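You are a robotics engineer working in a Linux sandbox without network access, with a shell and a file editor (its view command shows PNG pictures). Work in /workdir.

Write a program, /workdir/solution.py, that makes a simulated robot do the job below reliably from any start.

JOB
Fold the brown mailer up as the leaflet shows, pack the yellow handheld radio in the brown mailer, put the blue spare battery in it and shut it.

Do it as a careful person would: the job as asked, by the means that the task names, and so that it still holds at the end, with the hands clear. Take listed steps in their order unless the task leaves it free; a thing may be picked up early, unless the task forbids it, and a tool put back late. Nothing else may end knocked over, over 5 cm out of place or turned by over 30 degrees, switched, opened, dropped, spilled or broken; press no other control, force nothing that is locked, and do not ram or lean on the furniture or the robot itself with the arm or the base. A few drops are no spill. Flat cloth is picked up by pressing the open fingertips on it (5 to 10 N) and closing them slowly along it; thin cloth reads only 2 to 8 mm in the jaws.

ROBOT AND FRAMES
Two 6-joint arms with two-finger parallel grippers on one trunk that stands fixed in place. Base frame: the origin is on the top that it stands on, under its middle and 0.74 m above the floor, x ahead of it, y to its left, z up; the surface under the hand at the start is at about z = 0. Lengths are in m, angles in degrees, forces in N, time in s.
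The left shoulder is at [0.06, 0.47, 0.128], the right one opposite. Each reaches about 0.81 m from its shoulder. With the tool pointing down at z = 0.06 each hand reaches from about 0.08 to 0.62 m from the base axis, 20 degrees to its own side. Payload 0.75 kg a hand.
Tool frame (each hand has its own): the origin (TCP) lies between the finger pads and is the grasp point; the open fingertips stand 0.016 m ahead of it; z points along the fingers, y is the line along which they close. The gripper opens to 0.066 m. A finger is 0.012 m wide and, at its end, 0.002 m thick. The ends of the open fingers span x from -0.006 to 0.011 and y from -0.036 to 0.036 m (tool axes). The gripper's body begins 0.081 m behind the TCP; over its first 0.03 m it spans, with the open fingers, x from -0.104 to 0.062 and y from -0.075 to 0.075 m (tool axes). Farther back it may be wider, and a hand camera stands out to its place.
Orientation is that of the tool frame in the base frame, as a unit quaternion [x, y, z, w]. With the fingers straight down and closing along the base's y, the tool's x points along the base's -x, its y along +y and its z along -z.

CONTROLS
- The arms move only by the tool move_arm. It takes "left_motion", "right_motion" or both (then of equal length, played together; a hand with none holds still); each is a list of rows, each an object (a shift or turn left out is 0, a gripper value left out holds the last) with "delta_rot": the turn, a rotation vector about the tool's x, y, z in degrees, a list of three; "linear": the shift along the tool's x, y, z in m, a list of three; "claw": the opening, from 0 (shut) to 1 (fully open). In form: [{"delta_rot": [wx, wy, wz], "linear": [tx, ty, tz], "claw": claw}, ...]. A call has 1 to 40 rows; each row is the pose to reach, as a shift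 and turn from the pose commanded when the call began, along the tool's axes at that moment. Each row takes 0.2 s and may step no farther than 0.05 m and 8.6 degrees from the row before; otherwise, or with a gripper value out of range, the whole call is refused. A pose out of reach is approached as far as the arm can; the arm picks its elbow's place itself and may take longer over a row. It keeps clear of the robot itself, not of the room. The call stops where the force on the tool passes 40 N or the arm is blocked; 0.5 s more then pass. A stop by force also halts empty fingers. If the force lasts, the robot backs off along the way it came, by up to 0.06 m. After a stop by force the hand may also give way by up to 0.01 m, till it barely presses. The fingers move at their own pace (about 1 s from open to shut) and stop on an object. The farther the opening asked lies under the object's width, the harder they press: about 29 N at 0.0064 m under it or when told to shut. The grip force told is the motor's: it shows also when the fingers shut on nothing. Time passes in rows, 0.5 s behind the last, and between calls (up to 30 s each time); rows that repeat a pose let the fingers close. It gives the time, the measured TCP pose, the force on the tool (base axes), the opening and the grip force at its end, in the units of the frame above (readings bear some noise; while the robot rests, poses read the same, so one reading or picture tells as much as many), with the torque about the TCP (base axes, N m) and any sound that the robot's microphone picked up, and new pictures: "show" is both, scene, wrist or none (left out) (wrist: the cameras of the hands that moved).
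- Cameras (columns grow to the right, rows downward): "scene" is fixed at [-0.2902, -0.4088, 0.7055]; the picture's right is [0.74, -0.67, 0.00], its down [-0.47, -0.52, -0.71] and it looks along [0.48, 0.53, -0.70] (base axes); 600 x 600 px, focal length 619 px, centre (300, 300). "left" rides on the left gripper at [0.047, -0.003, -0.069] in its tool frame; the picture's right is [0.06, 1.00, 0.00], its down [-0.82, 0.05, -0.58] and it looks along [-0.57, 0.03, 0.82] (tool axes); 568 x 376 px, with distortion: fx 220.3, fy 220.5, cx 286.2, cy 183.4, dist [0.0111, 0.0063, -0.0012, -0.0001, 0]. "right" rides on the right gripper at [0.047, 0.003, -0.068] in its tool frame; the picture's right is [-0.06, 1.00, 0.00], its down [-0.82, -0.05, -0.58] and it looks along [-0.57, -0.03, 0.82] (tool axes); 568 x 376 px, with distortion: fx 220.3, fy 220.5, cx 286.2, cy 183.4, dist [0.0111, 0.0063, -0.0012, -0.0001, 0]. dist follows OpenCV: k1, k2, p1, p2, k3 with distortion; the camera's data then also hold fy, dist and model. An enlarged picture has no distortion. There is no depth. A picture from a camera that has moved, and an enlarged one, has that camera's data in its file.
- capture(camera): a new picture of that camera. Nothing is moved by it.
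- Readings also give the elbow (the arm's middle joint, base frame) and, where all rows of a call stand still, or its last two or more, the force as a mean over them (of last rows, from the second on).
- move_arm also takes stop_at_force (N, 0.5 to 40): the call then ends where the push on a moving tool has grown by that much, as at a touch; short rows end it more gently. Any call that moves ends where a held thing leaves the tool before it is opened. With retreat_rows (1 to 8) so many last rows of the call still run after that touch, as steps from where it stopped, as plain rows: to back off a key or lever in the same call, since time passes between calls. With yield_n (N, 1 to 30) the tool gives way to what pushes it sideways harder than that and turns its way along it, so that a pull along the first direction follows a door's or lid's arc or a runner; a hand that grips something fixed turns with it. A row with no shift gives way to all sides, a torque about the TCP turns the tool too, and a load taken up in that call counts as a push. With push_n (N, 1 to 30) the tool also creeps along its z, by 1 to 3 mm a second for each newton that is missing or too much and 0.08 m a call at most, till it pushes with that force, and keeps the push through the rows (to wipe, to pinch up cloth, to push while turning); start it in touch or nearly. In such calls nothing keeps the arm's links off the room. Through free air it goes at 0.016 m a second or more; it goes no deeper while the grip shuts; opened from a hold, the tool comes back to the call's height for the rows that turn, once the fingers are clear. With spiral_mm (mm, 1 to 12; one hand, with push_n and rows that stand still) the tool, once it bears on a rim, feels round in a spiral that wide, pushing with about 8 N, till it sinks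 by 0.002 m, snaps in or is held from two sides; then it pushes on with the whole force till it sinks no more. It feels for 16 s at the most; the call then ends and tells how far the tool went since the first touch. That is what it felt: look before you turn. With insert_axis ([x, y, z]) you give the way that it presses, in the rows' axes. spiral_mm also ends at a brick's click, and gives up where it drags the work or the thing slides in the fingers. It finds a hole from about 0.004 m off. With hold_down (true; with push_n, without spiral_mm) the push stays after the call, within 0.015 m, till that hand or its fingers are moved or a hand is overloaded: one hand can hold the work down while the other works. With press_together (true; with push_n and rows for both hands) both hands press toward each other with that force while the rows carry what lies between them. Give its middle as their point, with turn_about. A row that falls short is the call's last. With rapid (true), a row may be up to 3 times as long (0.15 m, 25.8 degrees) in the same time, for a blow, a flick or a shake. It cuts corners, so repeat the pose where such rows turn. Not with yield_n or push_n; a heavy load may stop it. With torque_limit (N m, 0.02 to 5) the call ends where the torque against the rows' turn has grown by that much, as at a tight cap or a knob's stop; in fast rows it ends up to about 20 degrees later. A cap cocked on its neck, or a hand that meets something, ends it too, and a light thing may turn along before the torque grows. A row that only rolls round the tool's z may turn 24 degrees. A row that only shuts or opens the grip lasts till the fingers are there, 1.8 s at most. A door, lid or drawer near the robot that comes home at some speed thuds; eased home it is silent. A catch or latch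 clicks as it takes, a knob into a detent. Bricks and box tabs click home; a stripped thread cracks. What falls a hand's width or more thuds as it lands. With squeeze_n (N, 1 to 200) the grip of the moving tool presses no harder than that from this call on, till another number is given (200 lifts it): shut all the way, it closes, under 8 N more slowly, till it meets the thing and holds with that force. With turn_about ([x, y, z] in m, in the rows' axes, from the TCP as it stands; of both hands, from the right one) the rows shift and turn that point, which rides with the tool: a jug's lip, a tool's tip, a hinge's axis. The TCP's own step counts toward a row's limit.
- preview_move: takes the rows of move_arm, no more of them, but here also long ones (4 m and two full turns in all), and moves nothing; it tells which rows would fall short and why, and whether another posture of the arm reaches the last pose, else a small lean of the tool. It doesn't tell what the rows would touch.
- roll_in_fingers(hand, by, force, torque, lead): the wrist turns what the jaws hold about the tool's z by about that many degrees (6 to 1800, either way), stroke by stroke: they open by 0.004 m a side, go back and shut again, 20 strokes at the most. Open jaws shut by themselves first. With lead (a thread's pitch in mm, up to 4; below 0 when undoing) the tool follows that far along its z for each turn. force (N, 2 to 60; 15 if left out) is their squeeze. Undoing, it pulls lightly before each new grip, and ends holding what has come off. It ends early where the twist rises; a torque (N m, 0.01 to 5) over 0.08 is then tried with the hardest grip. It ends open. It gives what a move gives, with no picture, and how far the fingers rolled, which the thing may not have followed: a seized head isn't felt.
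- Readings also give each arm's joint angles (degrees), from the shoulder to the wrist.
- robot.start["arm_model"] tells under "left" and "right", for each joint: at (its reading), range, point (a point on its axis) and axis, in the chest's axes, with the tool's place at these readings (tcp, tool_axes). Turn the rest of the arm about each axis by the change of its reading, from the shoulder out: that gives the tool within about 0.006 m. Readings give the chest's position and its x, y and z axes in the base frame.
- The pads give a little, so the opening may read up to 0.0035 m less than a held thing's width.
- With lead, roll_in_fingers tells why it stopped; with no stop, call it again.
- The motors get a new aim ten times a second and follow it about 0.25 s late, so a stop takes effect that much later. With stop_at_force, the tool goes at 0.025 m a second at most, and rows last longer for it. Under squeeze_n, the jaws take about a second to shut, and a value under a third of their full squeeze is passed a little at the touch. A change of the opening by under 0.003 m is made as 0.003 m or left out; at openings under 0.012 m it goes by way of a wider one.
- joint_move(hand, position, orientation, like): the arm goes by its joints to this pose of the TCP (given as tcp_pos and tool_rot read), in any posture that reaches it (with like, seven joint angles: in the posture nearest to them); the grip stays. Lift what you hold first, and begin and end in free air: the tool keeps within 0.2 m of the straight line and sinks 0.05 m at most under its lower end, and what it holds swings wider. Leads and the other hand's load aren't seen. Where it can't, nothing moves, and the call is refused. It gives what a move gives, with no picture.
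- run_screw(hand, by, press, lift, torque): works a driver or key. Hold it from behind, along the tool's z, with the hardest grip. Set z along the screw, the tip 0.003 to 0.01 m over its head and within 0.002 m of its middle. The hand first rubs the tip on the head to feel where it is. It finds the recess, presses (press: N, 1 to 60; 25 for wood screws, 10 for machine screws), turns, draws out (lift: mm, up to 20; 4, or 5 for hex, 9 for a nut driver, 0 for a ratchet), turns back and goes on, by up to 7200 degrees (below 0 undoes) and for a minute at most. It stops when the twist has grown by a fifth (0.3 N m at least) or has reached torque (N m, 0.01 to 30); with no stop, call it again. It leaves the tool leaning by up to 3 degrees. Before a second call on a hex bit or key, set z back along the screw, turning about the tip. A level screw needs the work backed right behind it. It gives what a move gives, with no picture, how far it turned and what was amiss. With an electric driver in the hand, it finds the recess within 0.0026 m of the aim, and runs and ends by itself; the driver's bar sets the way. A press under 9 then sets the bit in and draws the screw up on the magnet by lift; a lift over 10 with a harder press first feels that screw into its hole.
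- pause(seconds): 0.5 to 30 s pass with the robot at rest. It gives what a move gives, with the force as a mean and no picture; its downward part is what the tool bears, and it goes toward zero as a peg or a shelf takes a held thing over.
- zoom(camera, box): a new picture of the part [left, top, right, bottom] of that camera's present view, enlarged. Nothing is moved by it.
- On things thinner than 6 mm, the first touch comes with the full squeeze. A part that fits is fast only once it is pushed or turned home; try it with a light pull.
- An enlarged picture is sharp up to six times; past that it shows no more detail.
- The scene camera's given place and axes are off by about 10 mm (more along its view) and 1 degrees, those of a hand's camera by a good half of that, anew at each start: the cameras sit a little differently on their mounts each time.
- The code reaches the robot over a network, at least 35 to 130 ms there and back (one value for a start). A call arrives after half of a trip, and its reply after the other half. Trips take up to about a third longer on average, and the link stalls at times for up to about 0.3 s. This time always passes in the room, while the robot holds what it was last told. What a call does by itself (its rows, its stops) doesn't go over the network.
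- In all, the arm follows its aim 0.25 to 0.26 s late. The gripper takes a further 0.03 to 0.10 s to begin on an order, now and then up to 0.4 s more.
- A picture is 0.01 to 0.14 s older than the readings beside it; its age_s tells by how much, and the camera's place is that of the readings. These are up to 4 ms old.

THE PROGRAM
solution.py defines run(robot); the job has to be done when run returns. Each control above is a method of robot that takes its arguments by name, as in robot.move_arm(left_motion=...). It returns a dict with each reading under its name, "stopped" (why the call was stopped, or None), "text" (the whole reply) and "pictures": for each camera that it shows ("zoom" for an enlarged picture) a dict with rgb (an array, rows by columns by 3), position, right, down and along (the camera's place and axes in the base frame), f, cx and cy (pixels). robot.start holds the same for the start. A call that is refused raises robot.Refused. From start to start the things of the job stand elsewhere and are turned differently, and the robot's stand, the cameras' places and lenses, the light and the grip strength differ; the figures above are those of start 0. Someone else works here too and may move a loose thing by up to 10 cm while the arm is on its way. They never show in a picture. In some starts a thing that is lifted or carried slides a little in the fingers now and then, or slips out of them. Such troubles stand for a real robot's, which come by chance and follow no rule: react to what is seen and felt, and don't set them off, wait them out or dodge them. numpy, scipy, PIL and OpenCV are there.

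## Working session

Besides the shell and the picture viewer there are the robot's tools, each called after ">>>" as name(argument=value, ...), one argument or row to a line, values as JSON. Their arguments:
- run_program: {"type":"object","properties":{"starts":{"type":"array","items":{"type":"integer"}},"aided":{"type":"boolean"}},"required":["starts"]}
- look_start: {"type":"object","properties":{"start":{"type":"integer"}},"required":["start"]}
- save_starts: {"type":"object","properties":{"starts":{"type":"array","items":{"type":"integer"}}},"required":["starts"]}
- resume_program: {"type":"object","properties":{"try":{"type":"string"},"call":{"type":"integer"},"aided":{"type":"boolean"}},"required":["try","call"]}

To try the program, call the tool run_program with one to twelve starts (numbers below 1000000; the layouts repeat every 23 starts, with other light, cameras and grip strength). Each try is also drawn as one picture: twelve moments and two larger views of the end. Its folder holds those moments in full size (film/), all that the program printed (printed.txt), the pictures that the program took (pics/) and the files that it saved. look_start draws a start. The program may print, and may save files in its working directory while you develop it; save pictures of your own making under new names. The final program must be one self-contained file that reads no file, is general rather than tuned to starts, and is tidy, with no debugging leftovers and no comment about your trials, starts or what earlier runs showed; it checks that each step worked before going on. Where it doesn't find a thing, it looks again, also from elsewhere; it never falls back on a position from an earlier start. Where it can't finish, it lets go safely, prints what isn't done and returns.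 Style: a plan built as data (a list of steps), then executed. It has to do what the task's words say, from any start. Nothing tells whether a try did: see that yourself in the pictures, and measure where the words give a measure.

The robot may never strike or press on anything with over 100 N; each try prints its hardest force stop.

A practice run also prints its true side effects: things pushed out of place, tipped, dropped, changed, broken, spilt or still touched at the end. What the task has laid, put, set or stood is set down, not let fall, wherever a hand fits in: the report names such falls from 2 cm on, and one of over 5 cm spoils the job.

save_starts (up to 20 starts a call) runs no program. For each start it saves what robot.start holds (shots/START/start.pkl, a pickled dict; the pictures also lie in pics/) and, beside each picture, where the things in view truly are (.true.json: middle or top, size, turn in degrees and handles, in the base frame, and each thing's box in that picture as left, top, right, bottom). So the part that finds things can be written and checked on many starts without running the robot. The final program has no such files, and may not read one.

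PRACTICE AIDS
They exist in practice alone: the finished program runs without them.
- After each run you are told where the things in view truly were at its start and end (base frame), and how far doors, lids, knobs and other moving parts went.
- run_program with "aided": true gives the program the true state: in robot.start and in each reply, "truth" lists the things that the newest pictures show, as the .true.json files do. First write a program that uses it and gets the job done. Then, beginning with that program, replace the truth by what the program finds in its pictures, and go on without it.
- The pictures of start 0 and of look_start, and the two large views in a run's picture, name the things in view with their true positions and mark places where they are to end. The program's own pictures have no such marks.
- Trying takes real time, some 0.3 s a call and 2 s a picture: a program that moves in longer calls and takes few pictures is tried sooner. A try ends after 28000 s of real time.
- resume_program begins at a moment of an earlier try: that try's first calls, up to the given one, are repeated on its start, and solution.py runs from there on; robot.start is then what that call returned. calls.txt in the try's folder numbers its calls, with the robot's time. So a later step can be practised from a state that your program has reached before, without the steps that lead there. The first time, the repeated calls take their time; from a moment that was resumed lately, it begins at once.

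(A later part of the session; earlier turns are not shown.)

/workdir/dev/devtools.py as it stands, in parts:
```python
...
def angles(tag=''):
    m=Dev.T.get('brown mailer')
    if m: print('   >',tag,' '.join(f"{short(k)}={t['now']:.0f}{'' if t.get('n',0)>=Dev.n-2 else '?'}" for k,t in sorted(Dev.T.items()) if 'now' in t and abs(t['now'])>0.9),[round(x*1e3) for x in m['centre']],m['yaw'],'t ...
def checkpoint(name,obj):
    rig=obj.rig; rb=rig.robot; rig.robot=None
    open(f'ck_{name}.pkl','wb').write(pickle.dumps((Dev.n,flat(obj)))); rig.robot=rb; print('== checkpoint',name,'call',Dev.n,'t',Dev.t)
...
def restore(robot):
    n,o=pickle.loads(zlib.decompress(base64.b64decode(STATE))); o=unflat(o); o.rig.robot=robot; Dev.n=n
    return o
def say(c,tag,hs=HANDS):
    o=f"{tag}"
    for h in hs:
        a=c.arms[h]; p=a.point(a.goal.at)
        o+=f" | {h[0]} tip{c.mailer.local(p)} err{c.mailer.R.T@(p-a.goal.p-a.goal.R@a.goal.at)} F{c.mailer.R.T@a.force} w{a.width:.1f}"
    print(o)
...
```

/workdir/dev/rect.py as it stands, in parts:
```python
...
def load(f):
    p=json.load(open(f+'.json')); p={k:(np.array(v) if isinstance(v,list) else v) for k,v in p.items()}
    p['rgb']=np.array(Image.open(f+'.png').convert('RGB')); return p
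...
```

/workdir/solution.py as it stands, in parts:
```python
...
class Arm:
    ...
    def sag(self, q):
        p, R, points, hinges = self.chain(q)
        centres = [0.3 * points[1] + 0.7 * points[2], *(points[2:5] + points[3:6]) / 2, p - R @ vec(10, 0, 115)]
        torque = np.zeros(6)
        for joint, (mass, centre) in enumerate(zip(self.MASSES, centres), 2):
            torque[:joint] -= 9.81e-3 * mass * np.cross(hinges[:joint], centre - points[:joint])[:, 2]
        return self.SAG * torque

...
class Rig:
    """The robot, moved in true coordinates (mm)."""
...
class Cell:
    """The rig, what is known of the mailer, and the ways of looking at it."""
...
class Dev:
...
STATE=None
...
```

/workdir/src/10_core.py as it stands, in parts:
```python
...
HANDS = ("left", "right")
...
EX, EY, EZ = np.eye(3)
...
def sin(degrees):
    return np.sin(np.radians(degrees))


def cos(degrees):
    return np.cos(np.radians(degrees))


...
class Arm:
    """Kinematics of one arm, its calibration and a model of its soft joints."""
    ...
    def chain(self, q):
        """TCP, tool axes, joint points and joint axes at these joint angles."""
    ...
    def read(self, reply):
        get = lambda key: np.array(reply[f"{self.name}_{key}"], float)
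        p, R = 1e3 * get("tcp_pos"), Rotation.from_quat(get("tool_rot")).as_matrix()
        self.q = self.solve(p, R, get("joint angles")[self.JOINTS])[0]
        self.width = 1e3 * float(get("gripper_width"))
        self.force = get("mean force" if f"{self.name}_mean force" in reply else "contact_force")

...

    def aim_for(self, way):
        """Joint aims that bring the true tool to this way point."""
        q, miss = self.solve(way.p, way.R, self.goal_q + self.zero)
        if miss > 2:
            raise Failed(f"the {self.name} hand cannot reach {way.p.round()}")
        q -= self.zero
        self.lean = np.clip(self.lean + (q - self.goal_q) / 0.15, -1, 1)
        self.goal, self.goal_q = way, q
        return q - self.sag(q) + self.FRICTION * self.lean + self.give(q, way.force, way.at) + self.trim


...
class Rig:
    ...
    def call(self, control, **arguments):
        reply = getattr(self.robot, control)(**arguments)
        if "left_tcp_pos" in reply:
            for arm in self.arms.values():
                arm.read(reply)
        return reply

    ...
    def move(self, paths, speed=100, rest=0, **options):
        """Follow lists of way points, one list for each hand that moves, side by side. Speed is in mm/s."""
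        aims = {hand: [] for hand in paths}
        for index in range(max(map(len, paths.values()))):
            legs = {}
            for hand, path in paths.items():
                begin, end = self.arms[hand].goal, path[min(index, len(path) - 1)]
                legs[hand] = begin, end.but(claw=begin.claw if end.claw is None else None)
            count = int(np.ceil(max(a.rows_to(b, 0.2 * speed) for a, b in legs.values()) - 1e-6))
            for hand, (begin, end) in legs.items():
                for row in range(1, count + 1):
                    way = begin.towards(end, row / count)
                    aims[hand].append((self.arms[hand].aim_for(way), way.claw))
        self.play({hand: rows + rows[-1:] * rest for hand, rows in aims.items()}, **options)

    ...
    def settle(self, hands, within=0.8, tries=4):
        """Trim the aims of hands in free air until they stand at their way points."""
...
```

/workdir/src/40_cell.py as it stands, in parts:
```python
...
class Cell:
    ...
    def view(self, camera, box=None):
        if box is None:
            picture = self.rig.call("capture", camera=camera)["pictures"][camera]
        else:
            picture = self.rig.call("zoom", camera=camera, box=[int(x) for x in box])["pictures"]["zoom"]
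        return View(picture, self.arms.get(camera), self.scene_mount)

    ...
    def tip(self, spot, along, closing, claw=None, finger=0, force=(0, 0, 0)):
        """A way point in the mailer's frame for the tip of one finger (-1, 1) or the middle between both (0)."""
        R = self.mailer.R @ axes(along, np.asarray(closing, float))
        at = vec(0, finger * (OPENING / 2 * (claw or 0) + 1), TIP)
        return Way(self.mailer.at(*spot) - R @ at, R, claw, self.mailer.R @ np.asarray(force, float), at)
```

```bash
cd /workdir && cat src/40_cell.py dev/devtools.py dev/build.py dev/e4.py dev/tile.py
```

```text
# ---------------------------------------------------------------- the work cell

class Cell:
    """The rig, what is known of the mailer, and the ways of looking at it."""

    ZERO_SPREAD = (1.5, 0.6, 0.6, 3.5, 2.0, 4.0)
    MOUNT_SPREAD = (6, 6, 8, 0.5, 0.5, 0.5)

    def __init__(self, robot):
        self.rig = Rig(robot)
        self.arms = self.rig.arms
        self.mailer = Mailer()
        self.scene_mount = np.zeros(6)

    def view(self, camera, box=None):
        if box is None:
            picture = self.rig.call("capture", camera=camera)["pictures"][camera]
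        else:
            picture = self.rig.call("zoom", camera=camera, box=[int(x) for x in box])["pictures"]["zoom"]
        return View(picture, self.arms.get(camera), self.scene_mount)

    def aside(self, hand):
        return Way(vec(270, 380 * SIDE[hand], 220), axes(-EZ, EY))

    def gaze(self, hand, target, distance, lean, pitch, yaw):
        """A way point from which the hand's camera sees the target above the fingers."""
        R = spin(yaw * EZ) @ spin(-SIDE[hand] * lean * EX) @ spin(pitch * EY) @ axes(-EZ, EY)
        return Way(target - R @ (vec(47, 0, -69) + distance * vec(-sin(20), 0, cos(20))), R, claw=1)

    def calibrate(self):
        """Find the blank, then both arms' joint zeros and the cameras' mounts from views of it."""
        rig, mailer = self.rig, self.mailer
        for hand, arm in self.arms.items():
            rig.jump(hand, self.aside(hand), arm.q)
        scene = self.view("scene")
        mailer.place[:] = search_blank([scene], range(-180, 180, 4))
        scene_unknowns = loose(self.scene_mount, (7, 7, 12, 0.7, 0.7, 0.7))
        fit([scene], mailer, loose(mailer.place, (30, 30, 5)) + scene_unknowns, (10, 8, 5, 3))
        place, everything, all_views = mailer.place.copy(), [], []
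        for hand, arm in self.arms.items():
            unknowns = loose(arm.zero, self.ZERO_SPREAD) + loose(arm.mount, self.MOUNT_SPREAD)
            views = []
            for dx, dy, distance, lean, pitch, yaw in ((0, 0, 330, 20, 10, 0), (0, 30, 260, 10, -15, -50),
                                                       (30, 30, 250, 35, 15, 45), (-40, 110, 190, 0, -10, 30),
                                                       (40, 100, 190, 30, 20, -30), (-40, 60, 190, 30, -20, 0)):
                target = vec(place[0] + 70 + dx, place[1] + SIDE[hand] * dy, 0)
                rig.move({hand: [self.gaze(hand, target, distance, lean, pitch, SIDE[hand] * yaw)]}, speed=150, rest=2)
                views.append(self.view(hand))
                if len(views) == 1:
                    mailer.place[:] = search_blank(views, place[2] + np.arange(-12, 13, 3))
                fit(views, mailer, loose(mailer.place, (12, 12, 1.5)) + unknowns,
                    (30, 30, 20, 12, 8, 4) if len(views) < 4 else (15, 8, 4), np.r_[place, np.zeros(12)])
            rig.move({hand: [self.aside(hand)]}, speed=150)
            everything += unknowns
            all_views += views
            place = mailer.place.copy() if hand == "left" else place
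        edges, spread = fit(all_views + [scene], mailer, loose(mailer.place, (20, 20, 3)) + everything + scene_unknowns,
                            (25, 15, 8, 5, 3, 3), np.r_[place, np.zeros(30)])
        print("calib", mailer.place, [(int(e.agreeing().sum()), e.expected) for e in edges], spread)
        for arm in self.arms.values():
            print(arm.zero, arm.mount)

    def tip(self, spot, along, closing, claw=None, finger=0, force=(0, 0, 0)):
        """A way point in the mailer's frame for the tip of one finger (-1, 1) or the middle between both (0)."""
        R = self.mailer.R @ axes(along, np.asarray(closing, float))
        at = vec(0, finger * (OPENING / 2 * (claw or 0) + 1), TIP)
        return Way(self.mailer.at(*spot) - R @ at, R, claw, self.mailer.R @ np.asarray(force, float), at)

# ---- development only
import pickle, base64, zlib, time
np.set_printoptions(precision=1,suppress=True,linewidth=200)
class Dev:
    n=0; T={}; scene=None; saved=[]
_call=Rig.call
def _devcall(self,control,**a):
    r=_call(self,control,**a); Dev.n+=1; Dev.t=r.get('time_s',getattr(Dev,'t',0))
    for t in r.get('truth',[]) or []:
        if t['name'].startswith('brown mailer'): t['n']=Dev.n
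        Dev.T[t['name'].replace('brown mailer ','')]=t
    extra=[l for l in r['text'].split('\n') if not l.startswith(('time_s','left_','right_','chest','left joints','right joints','stops so far'))]
    if extra and control in('move_arm','joint_move'): print('   !!',Dev.n,extra)
    return r
Rig.call=_devcall
def short(k): return k.replace('left ','L').replace('right ','R').replace(' wall','').replace(' flap','').replace('lid wing','wing').replace('back ear','be').replace('front ear','fe').replace('wall ','')
def angles(tag=''):
    m=Dev.T.get('brown mailer')
    if m: print('   >',tag,' '.join(f"{short(k)}={t['now']:.0f}{'' if t.get('n',0)>=Dev.n-2 else '?'}" for k,t in sorted(Dev.T.items()) if 'now' in t and abs(t['now'])>0.9),[round(x*1e3) for x in m['centre']],m['yaw'],'tilt',m['tilt'])
def checkpoint(name,obj):
    rig=obj.rig; rb=rig.robot; rig.robot=None
    open(f'ck_{name}.pkl','wb').write(pickle.dumps((Dev.n,flat(obj)))); rig.robot=rb; print('== checkpoint',name,'call',Dev.n,'t',Dev.t)
def flat(o):
    if type(o).__module__==Rig.__module__: return ('@obj',type(o).__name__,flat(o.__dict__))
    if isinstance(o,dict): return {k:flat(v) for k,v in o.items()}
    if isinstance(o,list): return [flat(v) for v in o]
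    return o
def unflat(o):
    if isinstance(o,tuple) and len(o)==3 and isinstance(o[0],str) and o[0]=='@obj':
        x=object.__new__(globals()[o[1]]); x.__dict__.update(unflat(o[2])); return x
    if isinstance(o,dict): return {k:unflat(v) for k,v in o.items()}
    if isinstance(o,list): return [unflat(v) for v in o]
    return o
def restore(robot):
    n,o=pickle.loads(zlib.decompress(base64.b64decode(STATE))); o=unflat(o); o.rig.robot=robot; Dev.n=n
    return o
def say(c,tag,hs=HANDS):
    o=f"{tag}"
    for h in hs:
        a=c.arms[h]; p=a.point(a.goal.at)
        o+=f" | {h[0]} tip{c.mailer.local(p)} err{c.mailer.R.T@(p-a.goal.p-a.goal.R@a.goal.at)} F{c.mailer.R.T@a.force} w{a.width:.1f}"
    print(o)
def zoom(c,X,half):
    v=Dev.scene=Dev.scene or c.view('scene'); px=v.project(X); p,R=v.camera(); h=min(299,half*v.lens['f']/((X-p)@R[:,2]))
    px=np.clip(px,h,600-h); return c.view('scene',[px[0]-h,px[1]-h,px[0]+h,px[1]+h])
def truth_place(c):
    loc={'lid':(171.3,0),'tuck flap':(252.5,0),'back wall':(86.5,0)}
    m=Dev.T['brown mailer']; return vec(m['centre'][0]*1e3,m['centre'][1]*1e3,m['yaw']+90)
#!/usr/bin/env python3
"""build.py exp.py [checkpoint.pkl] : development solution"""
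import sys,glob,base64,zlib,pickle
src=''.join(open(f).read() for f in sorted(glob.glob('/workdir/src/[0-8]*.py')))
src+=open('/workdir/dev/devtools.py').read()
if len(sys.argv)>2:
    raw=open(sys.argv[2],'rb').read(); print('resume: try',sys.argv[2].split('/')[-2],'call',pickle.loads(raw)[0])
    src+='\nSTATE=%r\n'%base64.b64encode(zlib.compress(raw)).decode()
else: src+='\nSTATE=None\n'
src+=open(sys.argv[1]).read()
compile(src,'solution.py','exec')
open('/workdir/solution.py','w').write(src)
def run(robot):
    c=Cell(robot); c.calibrate(); angles(); checkpoint('cal',c)
    rig=c.rig
    L=lambda z,f=0:c.tip((0,20,z),(0,-.2,-1),EY,0,force=(0,0,-f))
    Rr=lambda v,z,f=(0,0,0):c.tip((0,v,z),(0,.3,-1),EY,1,finger=-1,force=f)
    rig.move({'left':[L(80),L(12)],'right':[Rr(-232,80),Rr(-232,12)]}); say(c,'near'); rig.settle(HANDS); say(c,'settled')
    rig.move({'left':[L(3),L(3,20)],'right':[Rr(-229,0),Rr(-229,0,(0,0,-2))]},speed=25,rest=1); say(c,'down')
    rig.move({'right':[Rr(-226,0),Rr(-226,0,(0,7,0))]},speed=25,rest=1); say(c,'edge'); c.view('right'); angles()
    for a in (8,16,30):
        v=-162.5-63.4*cos(a); z=63.4*sin(a)
        rig.move({'right':[Rr(v,z,(0,7*cos(a),-7*sin(a)*0.3))]},speed=25,rest=1); say(c,f'a{a}'); c.view('right'); angles()
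import sys
from PIL import Image,ImageDraw
out=sys.argv[1]; cols=int(sys.argv[2]); w=int(sys.argv[3]); f=sys.argv[4:]
ims=[Image.open(x).convert('RGB') for x in f]
ims=[m.resize((w,round(m.size[1]*w/m.size[0])),Image.LANCZOS) for m in ims]
rows=[ims[i:i+cols] for i in range(0,len(ims),cols)]
H=sum(max(m.size[1] for m in r) for r in rows)
W=Image.new('RGB',(w*min(cols,len(ims)),H)); y=0;k=0
for r in rows:
    for i,m in enumerate(r):
        ImageDraw.Draw(m).text((4,4),f[k].split('/')[-1][:-4],fill=(255,255,0)); k+=1
        W.paste(m,(i*w,y))
    y+=max(m.size[1] for m in r)
W.save(out)
```

```bash
cd /workdir && python3 - <<'E'
import re
s=open('src/10_core.py').read()
s=s.replace('''    def aim_for(self, way):
        """Joint aims''','''    def anchor(self):
        """Let the present way point follow a new calibration."""
        self.goal.p, self.goal.R = self.chain(self.goal_q + self.zero)[:2]

    def aim_for(self, way):
        """Joint aims''')
s=s.replace('''        aims = {hand: [] for hand in paths}
        for index in''','''        aims = {hand: [] for hand in paths}
        for hand in paths:
            self.arms[hand].anchor()
        for index in''')
open('src/10_core.py','w').write(s)
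E
python3 dev/build.py dev/e4.py
```

```text
(no output)
```

>>> run_program(
  starts=[14],
  aided=true,
)

```text
start 14: the program ran to its end; ended at 72 s after 43 calls; force stops 0; side effects: parcel is still touched; picture: runs/011_start14/film.png
truly, at the start (base frame, m): brown mailer middle [0.156, 0.147, 0.002], turned -92.0 degrees; yellow handheld radio middle [0.136, -0.223, 0.021], turned -86.0 degrees; brown mailer inside top [0.16, 0.147, 0.003], turned -92.0 degrees; blue spare battery middle [0.035, -0.221, 0.019], turned -93.0 degrees; brown mailer lid middle [0.327, 0.141, 0.002], turned to -0.0 degrees (shut 90.0, open 0.0); brown mailer back wall middle [0.242, 0.144, 0.002], turned to -0.0 degrees (shut 90.0, open 0.0); brown mailer left lid wing middle [0.331, 0.244, 0.002], turned to 0.0 degrees (shut 90.0, open 0.0); brown mailer left back ear middle [0.245, 0.255, 0.002], turned to 0.0 degrees (shut 90.0, open 0.0); brown mailer tuck flap middle [0.408, 0.138, 0.002], turned to -0.0 degrees (shut 90.0, open 0.0); brown mailer right lid wing middle [0.323, 0.037, 0.002], turned to 0.0 degrees (shut 90.0, open 0.0); brown mailer right back ear middle [0.237, 0.033, 0.002], turned to 0.0 degrees (shut 90.0, open 0.0); brown mailer left outer wall middle [0.161, 0.271, 0.002], turned to -0.0 degrees (shut 90.0, open 0.0); brown mailer left wall top middle [0.162, 0.307, 0.002], turned to 0.0 degrees (shut 90.0, open 0.0); brown mailer right inner wall middle [0.148, -0.047, 0.002], turned to 0.0 degrees (shut 90.0, open 0.0); mailer leaflet middle [0.565, -0.026, 0.133], turned -82.0 degrees; brown mailer right outer wall middle [0.151, 0.024, 0.002], turned to -0.0 degrees (shut 90.0, open 0.0)
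truly, at the end (base frame, m): brown mailer middle [0.156, 0.147, 0.002], turned -92.0 degrees; yellow handheld radio middle [0.136, -0.223, 0.021], turned -86.0 degrees; brown mailer inside top [0.16, 0.147, 0.003], turned -92.0 degrees; blue spare battery middle [0.035, -0.221, 0.019], turned -93.0 degrees; brown mailer right inner wall middle [0.148, -0.047, 0.003], turned to 0.7 degrees (shut 90.0, open 0.0); brown mailer right wall top middle [0.15, -0.012, 0.002], turned to 0.6 degrees (shut 90.0, open 0.0); brown mailer right outer wall middle [0.151, 0.024, 0.002], turned to 0.2 degrees (shut 90.0, open 0.0); brown mailer front wall middle [0.07, 0.151, 0.002], turned to 0.0 degrees (shut 90.0, open 0.0); brown mailer back wall middle [0.242, 0.144, 0.002], turned to 0.0 degrees (shut 90.0, open 0.0); brown mailer left outer wall middle [0.161, 0.271, 0.002], turned to 0.0 degrees (shut 90.0, open 0.0); brown mailer left front ear middle [0.075, 0.262, 0.002], turned to 0.0 degrees (shut 90.0, open 0.0); brown mailer left back ear middle [0.245, 0.255, 0.002], turned to 0.0 degrees (shut 90.0, open 0.0); brown mailer right front ear middle [0.067, 0.039, 0.002], turned to 0.0 degrees (shut 90.0, open 0.0); brown mailer right back ear middle [0.237, 0.033, 0.002], turned to 0.0 degrees (shut 90.0, open 0.0); brown mailer left wall top middle [0.162, 0.307, 0.002], turned to -0.0 degrees (shut 90.0, open 0.0); brown mailer left inner wall middle [0.163, 0.342, 0.002], turned to -0.0 degrees (shut 90.0, open 0.0)
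truly, parts that move: brown mailer lid turns from 90 (shut) to 0 (open) degrees: -0 at the start, -0 to -0 on the way, -0 at the end; brown mailer back wall turns from 90 (shut) to 0 (open) degrees: -0 at the start, -0 to -0 on the way, 0 at the end; brown mailer left lid wing turns from 90 (shut) to 0 (open) degrees: 0 at the start, 0 to 0 on the way, 0 at the end; brown mailer left back ear turns from 90 (shut) to 0 (open) degrees: 0 at the start, 0 to 0 on the way, 0 at the end; brown mailer tuck flap turns from 90 (shut) to 0 (open) degrees: -0 at the start, -0 to -0 on the way, -0 at the end; brown mailer right lid wing turns from 90 (shut) to 0 (open) degrees: 0 at the start, 0 to 0 on the way, 0 at the end; brown mailer right back ear turns from 90 (shut) to 0 (open) degrees: 0 at the start, 0 to 0 on the way, 0 at the end; brown mailer left outer wall turns from 90 (shut) to 0 (open) degrees: -0 at the start, -0 to -0 on the way, 0 at the end
calib [153.3 145.3  -2.3] [(382, 424), (258, 385), (202, 275), (153, 220), (248, 370), (237, 337), (341, 367), (265, 378), (184, 265), (174, 242), (237, 355), (209, 317), (460, 517)] [0.3 0.2 0.1 0.1 0.1 0.1 0.  0.  0.5 0.4 0.3 0.2 0.1 0.3 0.4 0.  0.1 0.1 0.  0.  0.5 0.4 0.3 0.2 0.1 0.3 0.4 2.5 2.5 1.6 0.1 0.1 0.1]
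[-1.1 -0.1 -0.4  3.9  1.2  1.6] [ 2.2 -3.6  7.2 -0.3  0.3  0.2]
[ 1.4  0.4 -0.  -3.8  0.3 -5.1] [ 4.1 -1.  18.7 -1.  -0.3 -0.4]
   >   [156, 147, 2] -92.0 tilt 0
== checkpoint cal call 29 t 51.6
near | l tip[ 0.7 20.3 12.8] err[0.7 0.3 0.8] F[ 0.8 -0.3  1.8] w0.0 | r tip[   0.2 -231.4   13.2] err[0.2 0.6 1.2] F[-1.   1.1  1.9] w65.9
settled | l tip[-1.6 19.7 12.7] err[-1.6 -0.3  0.7] F[-1.1  1.8 -2.3] w0.0 | r tip[  -0.4 -231.8   12.1] err[-0.4  0.2  0.1] F[ 0.3 -1.2 -2.3] w65.9
down | l tip[-1.2 18.   4. ] err[-1.2 -2.   1. ] F[ 0.9 -0.5 27.1] w0.0 | r tip[   0.4 -226.5    1.9] err[0.4 2.5 1.9] F[ 0.1 -0.5  1.8] w65.9
edge | l tip[-1.3 17.9  4.1] err[-1.3 -2.1  1.1] F[ 0.1  0.2 28.3] w0.0 | r tip[   0.1 -226.2    3. ] err[ 0.1 -0.2  3. ] F[ -0.2 -12.5   1.1] w65.9
   >   [156, 147, 2] -92.0 tilt 0
a8 | l tip[-1.3 18.   4.1] err[-1.3 -2.   1.1] F[ 0.5  0.7 27.6] w0.0 | r tip[  -0.6 -225.6    7.6] err[-0.6 -0.4 -1.2] F[ 0.5 -8.7 -3.4] w65.9
   >  Rinner=2 Rtop=2 [156, 147, 2] -92.0 tilt 0
a16 | l tip[-1.3 18.   4.1] err[-1.3 -2.   1.1] F[ 0.5 -0.5 27.2] w0.0 | r tip[  -2.7 -217.5   21.1] err[-2.7  5.9  3.6] F[-0.2 -0.1 -3.1] w65.9
   >   [156, 147, 2] -92.0 tilt 0
a30 | l tip[-1.3 18.   4.1] err[-1.3 -2.   1.1] F[ 1.3 -0.5 26.9] w0.0 | r tip[  -2.4 -211.3   34.4] err[-2.4  6.1  2.7] F[ 1.  -0.5 -2.4] w65.9
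   >   [156, 147, 2] -92.0 tilt 0
```

```bash
cd /workdir && ls runs/011_start14/pics runs/011_start14/film && python3 dev/tile.py tmp/a.png 2 568 $(ls runs/011_start14/pics/*right.png | tail -4)
```

```text
runs/011_start14/film:
00_0s.png
01_3s.png
02_9s.png
03_16s.png
04_23s.png
05_30s.png
06_44s.png
07_52s.png
08_59s.png
09_65s.png
10_71s.png
11_72s.png

runs/011_start14/pics:
000_left.json
000_left.png
000_right.json
000_right.png
000_scene.json
000_scene.png
003_scene.json
003_scene.png
005_left.json
005_left.png
008_left.json
008_left.png
010_left.json
010_left.png
013_left.json
013_left.png
015_left.json
015_left.png
018_left.json
018_left.png
022_right.json
022_right.png
024_right.json
024_right.png
027_right.json
027_right.png
029_right.json
029_right.png
032_right.json
032_right.png
034_right.json
034_right.png
046_right.json
046_right.png
048_right.json
048_right.png
050_right.json
050_right.png
053_right.json
053_right.png
```

View /workdir/tmp/a.png

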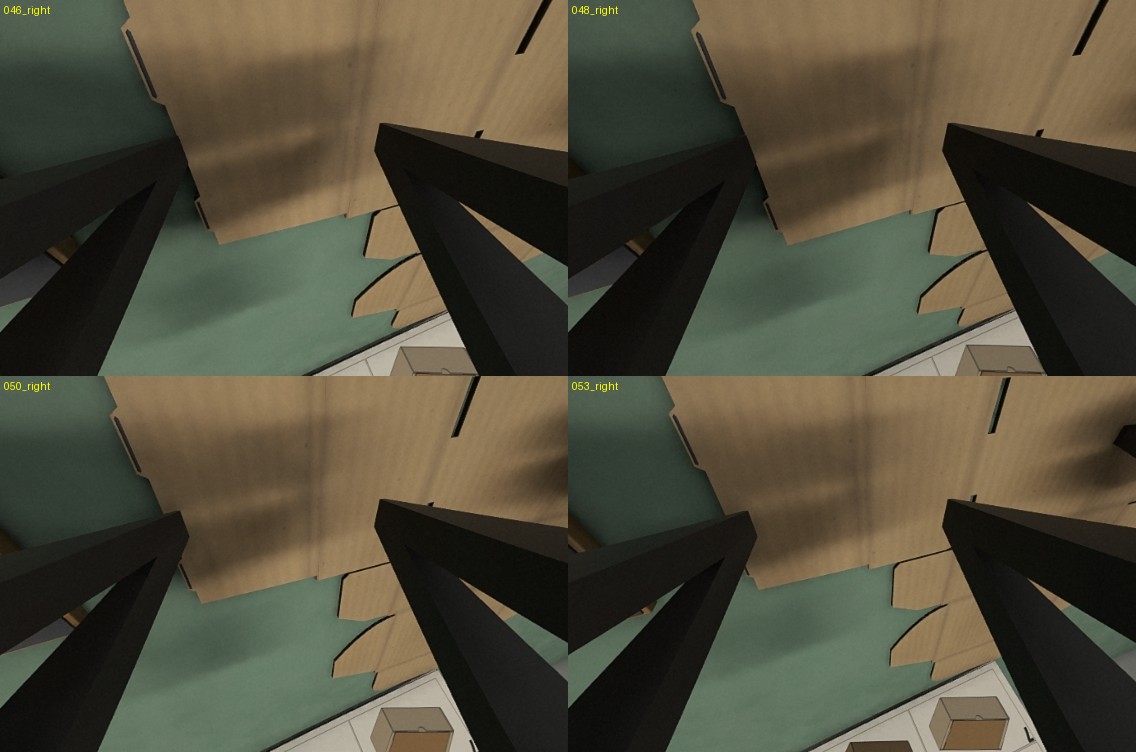

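View /workdir/runs/011_start14/film.png

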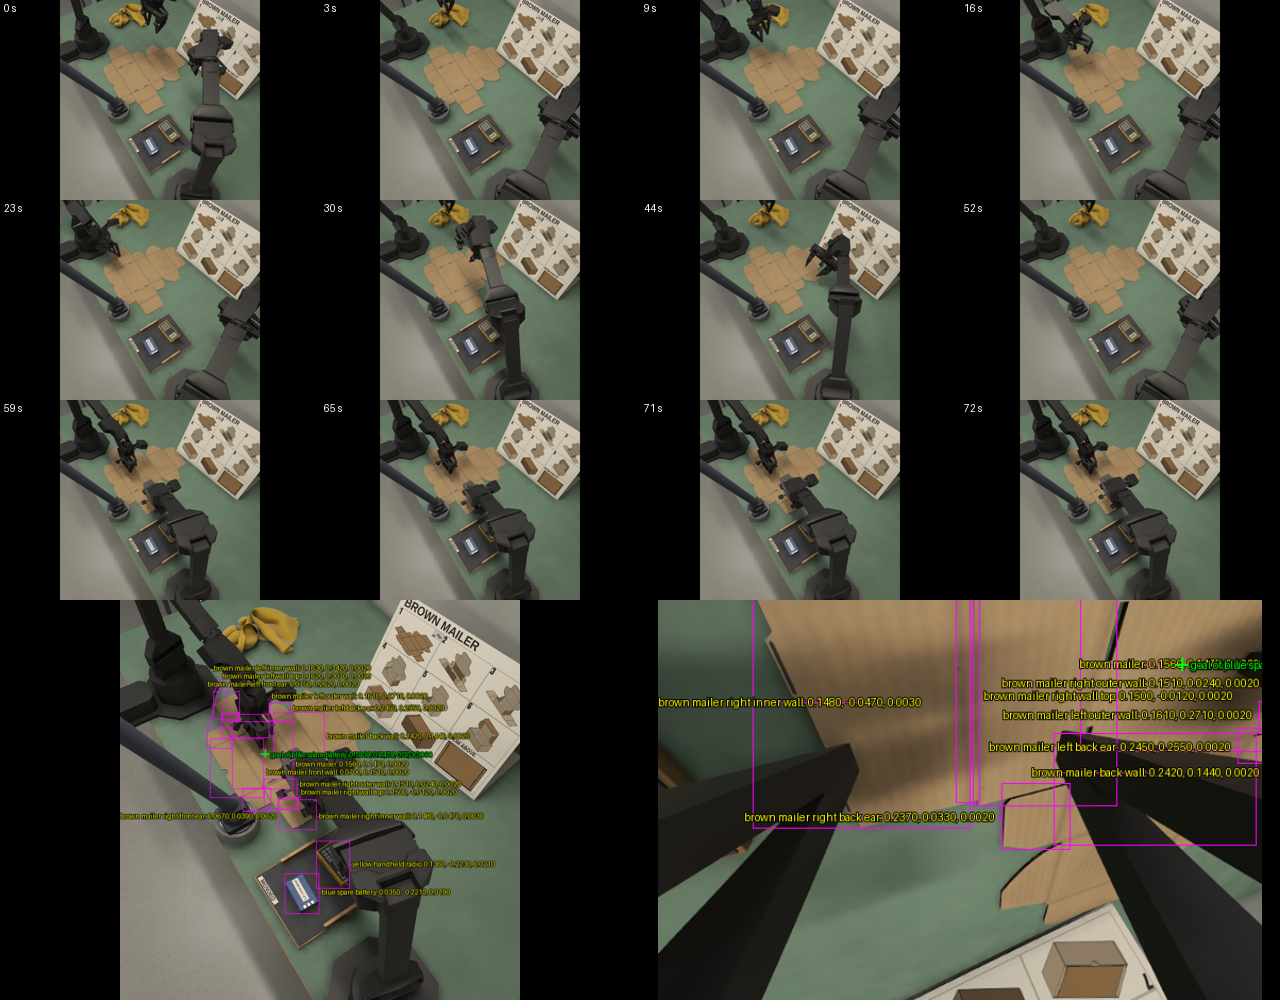

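```bash
cd /workdir && cat > dev/e5.py <<'E'
def run(robot):
    c=restore(robot); rig=c.rig
    L=lambda z,f=0:c.tip((0,20,z),(0,-.2,-1),EY,0,force=(0,0,-f))
    Rr=lambda v,z,f=(0,0,0):c.tip((0,v,z),(0,.5,-1),EY,1,finger=-1,force=f)
    rig.move({'left':[L(80),L(12)],'right':[Rr(-232,80),Rr(-232,12)]}); rig.settle(HANDS)
    rig.move({'left':[L(3),L(3,16)],'right':[Rr(-231,0),Rr(-231,0,(0,0,-6))]},speed=25,rest=1); say(c,'down')
    rig.move({'right':[Rr(-226,0,(0,5,-6)),Rr(-226,0,(0,10,-6))]},speed=25,rest=1); say(c,'edge',['right']); c.view('right'); angles()
    checkpoint('edge',c)
    for a in (4,8,16,24,32,40,50):
        v=-162.5-63.4*cos(a); z=63.4*sin(a)
        rig.move({'right':[Rr(v,z,(0,6*cos(a)+sin(a),-6*sin(a)+cos(a)))]},speed=25,rest=1); say(c,f'a{a}',['right']); c.view('right'); angles()
    rig.move({'right':[Rr(v-25,z)]},speed=25,rest=1); c.view('right'); angles()
    c.rig.call('pause',seconds=5); c.view('right'); angles()
E
python3 dev/build.py dev/e5.py runs/011_start14/ck_cal.pkl
```

```text
resume: try 011_start14 call 29
```

>>> resume_program(
  try="011_start14",
  call=29,
  aided=true,
)

```text
start 14: the program ran to its end; ended at 82 s after 26 calls; force stops 0; side effects: parcel is still touched; picture: runs/012_start14/film.png
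truly, at the start (base frame, m): brown mailer middle [0.156, 0.147, 0.002], turned -92.0 degrees; yellow handheld radio middle [0.136, -0.223, 0.021], turned -86.0 degrees; brown mailer inside top [0.16, 0.147, 0.003], turned -92.0 degrees; blue spare battery middle [0.035, -0.221, 0.019], turned -93.0 degrees; brown mailer lid middle [0.327, 0.141, 0.002], turned to -0.0 degrees (shut 90.0, open 0.0); brown mailer back wall middle [0.242, 0.144, 0.002], turned to -0.0 degrees (shut 90.0, open 0.0); brown mailer left lid wing middle [0.331, 0.244, 0.002], turned to 0.0 degrees (shut 90.0, open 0.0); brown mailer left back ear middle [0.245, 0.255, 0.002], turned to 0.0 degrees (shut 90.0, open 0.0); brown mailer tuck flap middle [0.408, 0.138, 0.002], turned to -0.0 degrees (shut 90.0, open 0.0); brown mailer right lid wing middle [0.323, 0.037, 0.002], turned to 0.0 degrees (shut 90.0, open 0.0); brown mailer right back ear middle [0.237, 0.033, 0.002], turned to 0.0 degrees (shut 90.0, open 0.0); brown mailer left outer wall middle [0.161, 0.271, 0.002], turned to -0.0 degrees (shut 90.0, open 0.0); brown mailer left wall top middle [0.162, 0.307, 0.002], turned to 0.0 degrees (shut 90.0, open 0.0); brown mailer right inner wall middle [0.148, -0.047, 0.002], turned to 0.0 degrees (shut 90.0, open 0.0); mailer leaflet middle [0.565, -0.026, 0.133], turned -82.0 degrees; brown mailer right outer wall middle [0.151, 0.024, 0.002], turned to -0.0 degrees (shut 90.0, open 0.0)
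truly, at the end (base frame, m): brown mailer middle [0.156, 0.147, 0.002], turned -92.0 degrees; yellow handheld radio middle [0.136, -0.223, 0.021], turned -86.0 degrees; brown mailer inside top [0.16, 0.147, 0.003], turned -92.0 degrees; blue spare battery middle [0.035, -0.221, 0.019], turned -93.0 degrees; brown mailer right inner wall middle [0.148, -0.046, 0.009], turned to 14.2 degrees (shut 90.0, open 0.0); brown mailer right wall top middle [0.15, -0.012, 0.002], turned to -0.3 degrees (shut 90.0, open 0.0); brown mailer back wall middle [0.242, 0.144, 0.002], turned to 0.0 degrees (shut 90.0, open 0.0); brown mailer front wall middle [0.07, 0.151, 0.002], turned to 0.0 degrees (shut 90.0, open 0.0); brown mailer left outer wall middle [0.161, 0.271, 0.002], turned to 0.0 degrees (shut 90.0, open 0.0); brown mailer right outer wall middle [0.151, 0.024, 0.002], turned to 0.0 degrees (shut 90.0, open 0.0); brown mailer left back ear middle [0.245, 0.255, 0.002], turned to 0.0 degrees (shut 90.0, open 0.0); brown mailer left front ear middle [0.075, 0.262, 0.002], turned to 0.0 degrees (shut 90.0, open 0.0); brown mailer left wall top middle [0.162, 0.307, 0.002], turned to -0.0 degrees (shut 90.0, open 0.0); brown mailer right back ear middle [0.237, 0.033, 0.002], turned to 0.0 degrees (shut 90.0, open 0.0); brown mailer right front ear middle [0.067, 0.039, 0.002], turned to 0.0 degrees (shut 90.0, open 0.0); brown mailer lid middle [0.327, 0.141, 0.002], turned to -0.0 degrees (shut 90.0, open 0.0)
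truly, parts that move: brown mailer lid turns from 90 (shut) to 0 (open) degrees: -0 at the start, -0 to -0 on the way, -0 at the end; brown mailer back wall turns from 90 (shut) to 0 (open) degrees: -0 at the start, -0 to -0 on the way, 0 at the end; brown mailer left lid wing turns from 90 (shut) to 0 (open) degrees: 0 at the start, 0 to 0 on the way, 0 at the end; brown mailer left back ear turns from 90 (shut) to 0 (open) degrees: 0 at the start, 0 to 0 on the way, 0 at the end; brown mailer tuck flap turns from 90 (shut) to 0 (open) degrees: -0 at the start, -0 to -0 on the way, -0 at the end; brown mailer right lid wing turns from 90 (shut) to 0 (open) degrees: 0 at the start, 0 to 0 on the way, 0 at the end; brown mailer right back ear turns from 90 (shut) to 0 (open) degrees: 0 at the start, 0 to 0 on the way, 0 at the end; brown mailer left outer wall turns from 90 (shut) to 0 (open) degrees: -0 at the start, -0 to -0 on the way, 0 at the end
down | l tip[111.3 240.6 205.5] err[4.2 1.4 1.5] F[-1.5  0.6 -1.5] w65.9 | r tip[ 137.2 -517.4  204.3] err[-0.6  2.8  0.3] F[-2.9 -0.5 -3.7] w65.9
edge | r tip[ 137.2 -517.4  204.3] err[-0.6  2.8  0.3] F[-2.9 -0.5 -3.7] w65.9
   >   [156, 147, 2] -92.0 tilt 0
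== checkpoint edge call 37 t 64.2
a4 | r tip[ 137.2 -517.4  204.3] err[-0.6  2.8  0.3] F[-2.9 -0.5 -3.7] w65.9
   >   [156, 147, 2] -92.0 tilt 0
a8 | r tip[ 137.2 -517.4  204.3] err[-0.6  2.8  0.3] F[-2.9 -0.5 -3.7] w65.9
   >  Router=2 [156, 147, 2] -92.0 tilt 0
a16 | r tip[ 137.2 -517.4  204.3] err[-0.6  2.8  0.3] F[-2.9 -0.5 -3.7] w65.9
   >  Rinner=4 Router=2 Rtop=4 [156, 147, 2] -92.0 tilt 0
a24 | r tip[ 137.2 -517.4  204.3] err[-0.6  2.8  0.3] F[-2.9 -0.5 -3.7] w65.9
   >  Rinner=8 Rtop=8 [156, 147, 2] -92.0 tilt 0
a32 | r tip[ 137.2 -517.4  204.3] err[-0.6  2.8  0.3] F[-2.9 -0.5 -3.7] w65.9
   >  Rinner=12 Rtop=12 [156, 147, 2] -92.0 tilt 0
a40 | r tip[ 137.2 -517.4  204.3] err[-0.6  2.8  0.3] F[-2.9 -0.5 -3.7] w65.9
   >  Rinner=18 Rtop=14 [156, 147, 2] -92.0 tilt 0
a50 | r tip[ 137.2 -517.4  204.3] err[-0.6  2.8  0.3] F[-2.9 -0.5 -3.7] w65.9
   >  Rinner=38 Rtop=9 [156, 147, 2] -92.0 tilt 0
   >  Rinner=14 [156, 147, 2] -92.0 tilt 0
   >  Rinner=14 [156, 147, 2] -92.0 tilt 0
```

```bash
cd /workdir && sed -i 's/o.rig.robot=robot; Dev.n=n/o.rig.robot=robot; o.arms=o.rig.arms; Dev.n=n/' dev/devtools.py && cat > dev/reach.py <<'E'
import pickle,glob,sys
src=''.join(open(f).read() for f in sorted(glob.glob('/workdir/src/[0-8]*.py'))); exec(src)
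np.set_printoptions(precision=1,suppress=True,linewidth=200)
st=pickle.load(open('/workdir/shots/14/start.pkl','rb'))
A={h:Arm(h,st) for h in HANDS}
if __name__=='__main__':
    for h in HANDS: print(h,A[h].home,A[h].limits.tolist(),A[h].points,A[h].hinges.round(2))
    import json
    for s in range(23):
        T={t['name']:t for f in glob.glob(f'/workdir/shots/{s}/**/*.true.json',recursive=True) for t in (lambda j:j if isinstance(j,list) else j.get('things',[]))(json.load(open(f)))}
        print(s,{k.split()[-1]:([round(x*1e3) for x in t.get('centre',t.get('top'))[:2]],round(t.get('yaw',0))) for k,t in T.items() if not k.startswith('brown mailer ')})
E
python3 dev/reach.py
cat > dev/e6.py <<'E'
def run(robot):
    c=restore(robot); rig=c.rig
    H=lambda z,f=0:c.tip((20,-55,z),(-.1,.4,-1),EY,0,force=(0,0,-f))
    def F(a,r,t=0,f=(0,0,0),dz=0): return c.tip((-54-r*cos(a)-t*sin(a)-2,45,r*sin(a)-t*cos(a)+dz),(.42,0,-1),EX,0,force=f)
    def look(tag): c.view('scene'); angles(tag)
    rig.move({'right':[H(80),H(12)],'left':[F(0,71,dz=80),F(0,71,dz=12)]}); rig.settle(HANDS); say(c,'near')
    rig.move({'right':[H(3),H(3,16)],'left':[F(0,70),F(0,70,f=(0,0,-4))]},speed=25,rest=1); say(c,'down')
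    rig.move({'left':[F(0,65,f=(3,0,-4)),F(0,65,f=(7,0,-4))]},speed=25,rest=1); say(c,'edge',['left'])
    for aa in ((4,10),(20,30),(40,50)):
        rig.move({'left':[F(a,65,f=(5*cos(a)+sin(a),0,-5*sin(a)+cos(a))) for a in aa]},speed=25,rest=1); say(c,f'a{aa}',['left']); look('')
    rig.move({'left':[F(50,85)]},speed=50,rest=1); look('free')
    checkpoint('front',c)
    rig.move({'left':[F(5,75),F(5,60)]},speed=50)
    for lo,top in((20,70),(50,90),(60,110),(70,130)):
        rig.move({'left':[F(a,50 if a>30 else 55,1.5,dz=1.5) for a in range(lo,top+1,10)]},speed=50,rest=1); say(c,f'top{top}',['left']); look('held')
        rig.move({'left':[F(a,50,1.5,dz=1.5) for a in range(top-10,top-61,-10)]},speed=50,rest=1); look('free')
    rig.call('pause',seconds=20); look('later')
E
python3 dev/build.py dev/e6.py runs/011_start14/ck_cal.pkl
```

```text
left [50.   5.7 82.2  0.  93.3 49.8] [[-175.0, 175.0], [-104.0, 70.0], [2.0, 178.0], [-175.0, 175.0], [-105.0, 126.0], [-175.0, 175.0]] [[ 60.  469.9  80. ]
 [ 60.  469.9 128. ]
 [117.4 401.5 420.6]
 [245.9 248.4 427.6]
 [310.1 171.9 431.2]
 [308.6 173.7 326.5]] [[ 0.   0.  -1. ]
 [ 0.8  0.6  0. ]
 [ 0.8  0.6  0. ]
 [-0.6  0.8 -0. ]
 [ 0.8  0.6 -0. ]
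 [ 0.  -0.   1. ]]
right [50.5  8.2 78.9  0.2 94.  50.2] [[-175.0, 175.0], [-104.0, 70.0], [2.0, 178.0], [-175.0, 175.0], [-105.0, 126.0], [-175.0, 175.0]] [[  60.  -470.1   80. ]
 [  60.  -470.1  128. ]
 [ 124.7 -391.7  416.5]
 [ 251.9 -237.6  426.5]
 [ 315.4 -160.6  431.5]
 [ 313.8 -162.   326.8]] [[ 0.   0.   1. ]
 [-0.8  0.6  0. ]
 [-0.8  0.6  0. ]
 [ 0.6  0.8  0.1]
 [-0.8  0.6  0. ]
 [-0.  -0.  -1. ]]
0 {'mailer': ([138, 144], -122), 'radio': ([186, -242], -90), 'battery': ([86, -233], -97), 'leaflet': ([554, 32], -109), 'board': ([131, -235], -93)}
1 {'mailer': ([117, 176], -74), 'radio': ([237, -262], -81), 'battery': ([136, -270], -88), 'leaflet': ([549, 48], -103), 'board': ([181, -265], -84)}
2 {'mailer': ([159, 119], -57), 'radio': ([160, -244], -79), 'battery': ([60, -254], -86), 'leaflet': ([562, 4], -104)}
3 {'mailer': ([157, 154], -70), 'radio': ([177, -247], -83), 'battery': ([76, -250], -90), 'leaflet': ([549, 151], -81), 'board': ([121, -247], -86)}
4 {'mailer': ([111, 150], -95), 'radio': ([191, -265], -79), 'battery': ([91, -275], -86), 'leaflet': ([527, 134], -82), 'board': ([136, -269], -82)}
5 {'mailer': ([139, 123], -98), 'radio': ([174, -246], -89), 'battery': ([74, -238], -96), 'leaflet': ([581, 78], -95), 'board': ([119, -240], -92)}
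6 {'mailer': ([150, 155], -85), 'radio': ([178, -256], -85), 'battery': ([77, -257], -92), 'leaflet': ([564, 64], -88)}
7 {'mailer': ([153, 131], -57), 'radio': ([204, -230], -74), 'battery': ([105, -250], -81), 'leaflet': ([558, 29], -99), 'board': ([149, -240], -77)}
8 {'mailer': ([142, 56], -75), 'radio': ([213, -263], -81), 'battery': ([112, -270], -88), 'duster': ([352, 551], 0), 'board': ([157, -265], -84)}
9 {'mailer': ([84, 143], -90), 'radio': ([135, -225], -89), 'battery': ([34, -218], -96), 'leaflet': ([554, 54], -106), 'board': ([79, -220], -92)}
10 {'mailer': ([162, 124], -78), 'radio': ([207, -222], -86), 'battery': ([106, -221], -93), 'leaflet': ([548, 4], -93), 'board': ([151, -220], -89)}
11 {'mailer': ([159, 108], -122), 'radio': ([197, -249], -85), 'battery': ([96, -249], -92), 'leaflet': ([578, 130], -89), 'board': ([141, -248], -88)}
12 {'mailer': ([141, 109], -93), 'radio': ([170, -261], -79), 'battery': ([70, -271], -86), 'leaflet': ([545, 180], -89)}
13 {'mailer': ([84, 152], -89), 'radio': ([137, -250], -84), 'battery': ([37, -251], -91), 'leaflet': ([567, 150], -96), 'board': ([82, -249], -87)}
14 {'mailer': ([156, 147], -92), 'radio': ([136, -223], -86), 'battery': ([35, -221], -93), 'leaflet': ([565, -26], -82)}
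15 {'mailer': ([162, 95], -56), 'radio': ([173, -256], -78), 'battery': ([73, -270], -85), 'leaflet': ([549, 144], -73)}
16 {'mailer': ([77, 167], -85), 'radio': ([150, -239], -92), 'battery': ([50, -227], -99), 'leaflet': ([575, 28], -77), 'board': ([95, -231], -95)}
17 {'mailer': ([144, 151], -109), 'radio': ([133, -252], -88), 'battery': ([32, -247], -95), 'leaflet': ([576, 48], -100), 'board': ([77, -248], -91)}
18 {'mailer': ([105, 148], -88), 'radio': ([232, -287], -174), 'battery': ([229, -187], 179), 'board': ([232, -232], -177), 'leaflet': ([592, 76], -87)}
19 {'mailer': ([95, 177], -119), 'radio': ([171, -234], -79), 'battery': ([70, -245], -86), 'leaflet': ([545, 195], -85), 'board': ([115, -239], -82)}
20 {'mailer': ([131, 160], -74), 'radio': ([170, -246], -88), 'battery': ([70, -240], -95), 'leaflet': ([545, 58], -103)}
21 {'mailer': ([154, 99], -94), 'radio': ([199, -240], -82), 'battery': ([98, -246], -89), 'leaflet': ([570, 116], -99)}
22 {'mailer': ([157, 115], -81), 'radio': ([265, -223], -11), 'battery': ([238, -321], -18), 'leaflet': ([549, -5], -108), 'board': ([248, -277], -14)}
resume: try 011_start14 call 29
```

```bash
cd /workdir && cat > dev/dry.py <<'E'
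"""dry.py : run solution.py kinematically from its STATE; prints joint ranges and clearances per move"""
import sys,pickle
from scipy.spatial import cKDTree
exec(open('/workdir/solution.py').read())
def box(lo,hi,s=8):
    g=np.stack(np.meshgrid(*[np.linspace(a,b,max(2,int((b-a)/s)+1)) for a,b in zip(lo,hi)]),-1).reshape(-1,3)
    return g[((g==np.array(lo))|(g==np.array(hi))).any(1)]
BODY=np.vstack([box((-22,-75,-111),(22,75,-81)),box((-104,-25,-125),(0,25,-81)),box((25,-25,-111),(65,25,-62)),box((-35,-35,-225),(35,35,-111),12)])
def cloud(arm,q,claw):
    p,R,pts,_=arm.chain(q+arm.zero); F=[]
    for d in range(0,98,6):
        w=min(28,6+d*.34); t=min(27,2+d*.36)
        for s in(1,-1): F+=[(x,s*(33*claw+y),16-d) for x in np.linspace(-w,w,5) for y in(0,t)]
    L=[pts[2]+(pts[4]-pts[2])*k+o for k in np.linspace(0,1,12) for o in np.vstack([np.eye(3),-np.eye(3)])*30]
    return np.vstack([np.vstack([F,BODY])@R.T+p,L])
class Mock:
    def __getattr__(s,k): return lambda **a:{'text':'','stopped':None}
VERB='-v' in sys.argv
def play(self,aims,**o):
    n=len(next(iter(aims.values()))); best={}; 
    for i in range(n):
        C={h:cloud(a,(aims[h][i][0]+a.sag(aims[h][i][0])) if h in aims and not np.any(a.goal.force) else a.goal_q,aims[h][i][1] if h in aims else a.goal.claw) for h,a in self.arms.items()}
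        d={'hands':cKDTree(C['left']).query(C['right'],distance_upper_bound=99)[0].min(),'post':min(np.hypot(*c[:,:2].T).min() for c in C.values())-30,'table':min(c[170:,2].min() for c in C.values()),'xmax':-max((c[:,0]-.25*c[:,2]).max() for c in C.values())+450}
        for k,v in d.items(): best[k]=min(best.get(k,99),v)
    steps={h:np.abs(np.diff([self.arms[h].aim]+[r[0] for r in aims[h]],axis=0)).max() for h in aims}
    for h in aims: a=self.arms[h]; a.aim=aims[h][-1][0]; a.q=a.goal_q.copy()
    Dev.t=getattr(Dev,'t',0)+.2*n+.6
    if VERB or min(best.values())<12 or max(steps.values())>20: print('   dry',n,{k:round(v) for k,v in best.items() if v<99},*[f"{h[0]}{self.arms[h].q.round()} step{steps[h]:.0f}" for h in aims])
Rig.play=play; Cell.view=lambda *a,**k:None; say=lambda c,t,h=0:print(t); checkpoint=lambda *a:None; zoom=lambda *a:None
if len(sys.argv)>1 and sys.argv[1].endswith('.py'): exec(open(sys.argv[1]).read())
run(Mock()); print('time',Dev.t)
E
python3 dev/dry.py -v
```

```text
   dry 29 {'hands': 95, 'post': 60, 'table': 41} r[74. 35. 79. 18. 46. 76.] step4 l[114.   4. 131. -30.  55.  36.] step5
near
   dry 7 {'post': 62, 'table': 37} r[74. 36. 80. 18. 44. 75.] step1 l[114.   6. 132. -30.  53.  37.] step1
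down
   dry 3 {'post': 62, 'table': 37} l[113.   6. 132. -31.  52.  36.] step2
edge
   dry 4 {'post': 62, 'table': 38} l[113.   4. 132. -30.  54.  35.] step1
a(4, 10)
   dry 7 {'hands': 95, 'post': 62, 'table': 38} l[111.   1. 131. -29.  58.  31.] step1
a(20, 30)
   dry 7 {'hands': 84, 'post': 62, 'table': 38} l[109.  -2. 130. -29.  60.  27.] step1
a(40, 50)
   dry 3 {'hands': 90, 'post': 61, 'table': 38} l[111.  -4. 128. -28.  64.  28.] step2
   dry 9 {'hands': 93, 'post': 64, 'table': 38} l[112.   5. 132. -31.  53.  35.] step2
   dry 9 {'hands': 61, 'post': 60, 'table': 38} l[104.  -3. 131. -30.  58.  24.] step2
top70
   dry 7 {'hands': 69, 'post': 61, 'table': 38} l[110.   4. 133. -31.  53.  33.] step2
   dry 9 {'hands': 47, 'post': 60, 'table': 38} l[101.  -4. 132. -31.  58.  21.] step2
top90
   dry 7 {'hands': 55, 'post': 60, 'table': 38} l[109.   1. 132. -30.  56.  30.] step2
   dry 9 {'hands': 32, 'post': 60, 'table': 38} l[ 97.  -4. 132. -31.  56.  18.] step2
top110
   dry 7 {'hands': 42, 'post': 60, 'table': 38} l[107.  -1. 131. -30.  58.  27.] step2
   dry 9 {'hands': 21, 'post': 61, 'table': 38} l[ 94.  -3. 133. -32.  53.  16.] step2
top130
   dry 7 {'hands': 28, 'post': 60, 'table': 38} l[104.  -3. 131. -30.  58.  24.] step2
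time 36.20000000000001
```

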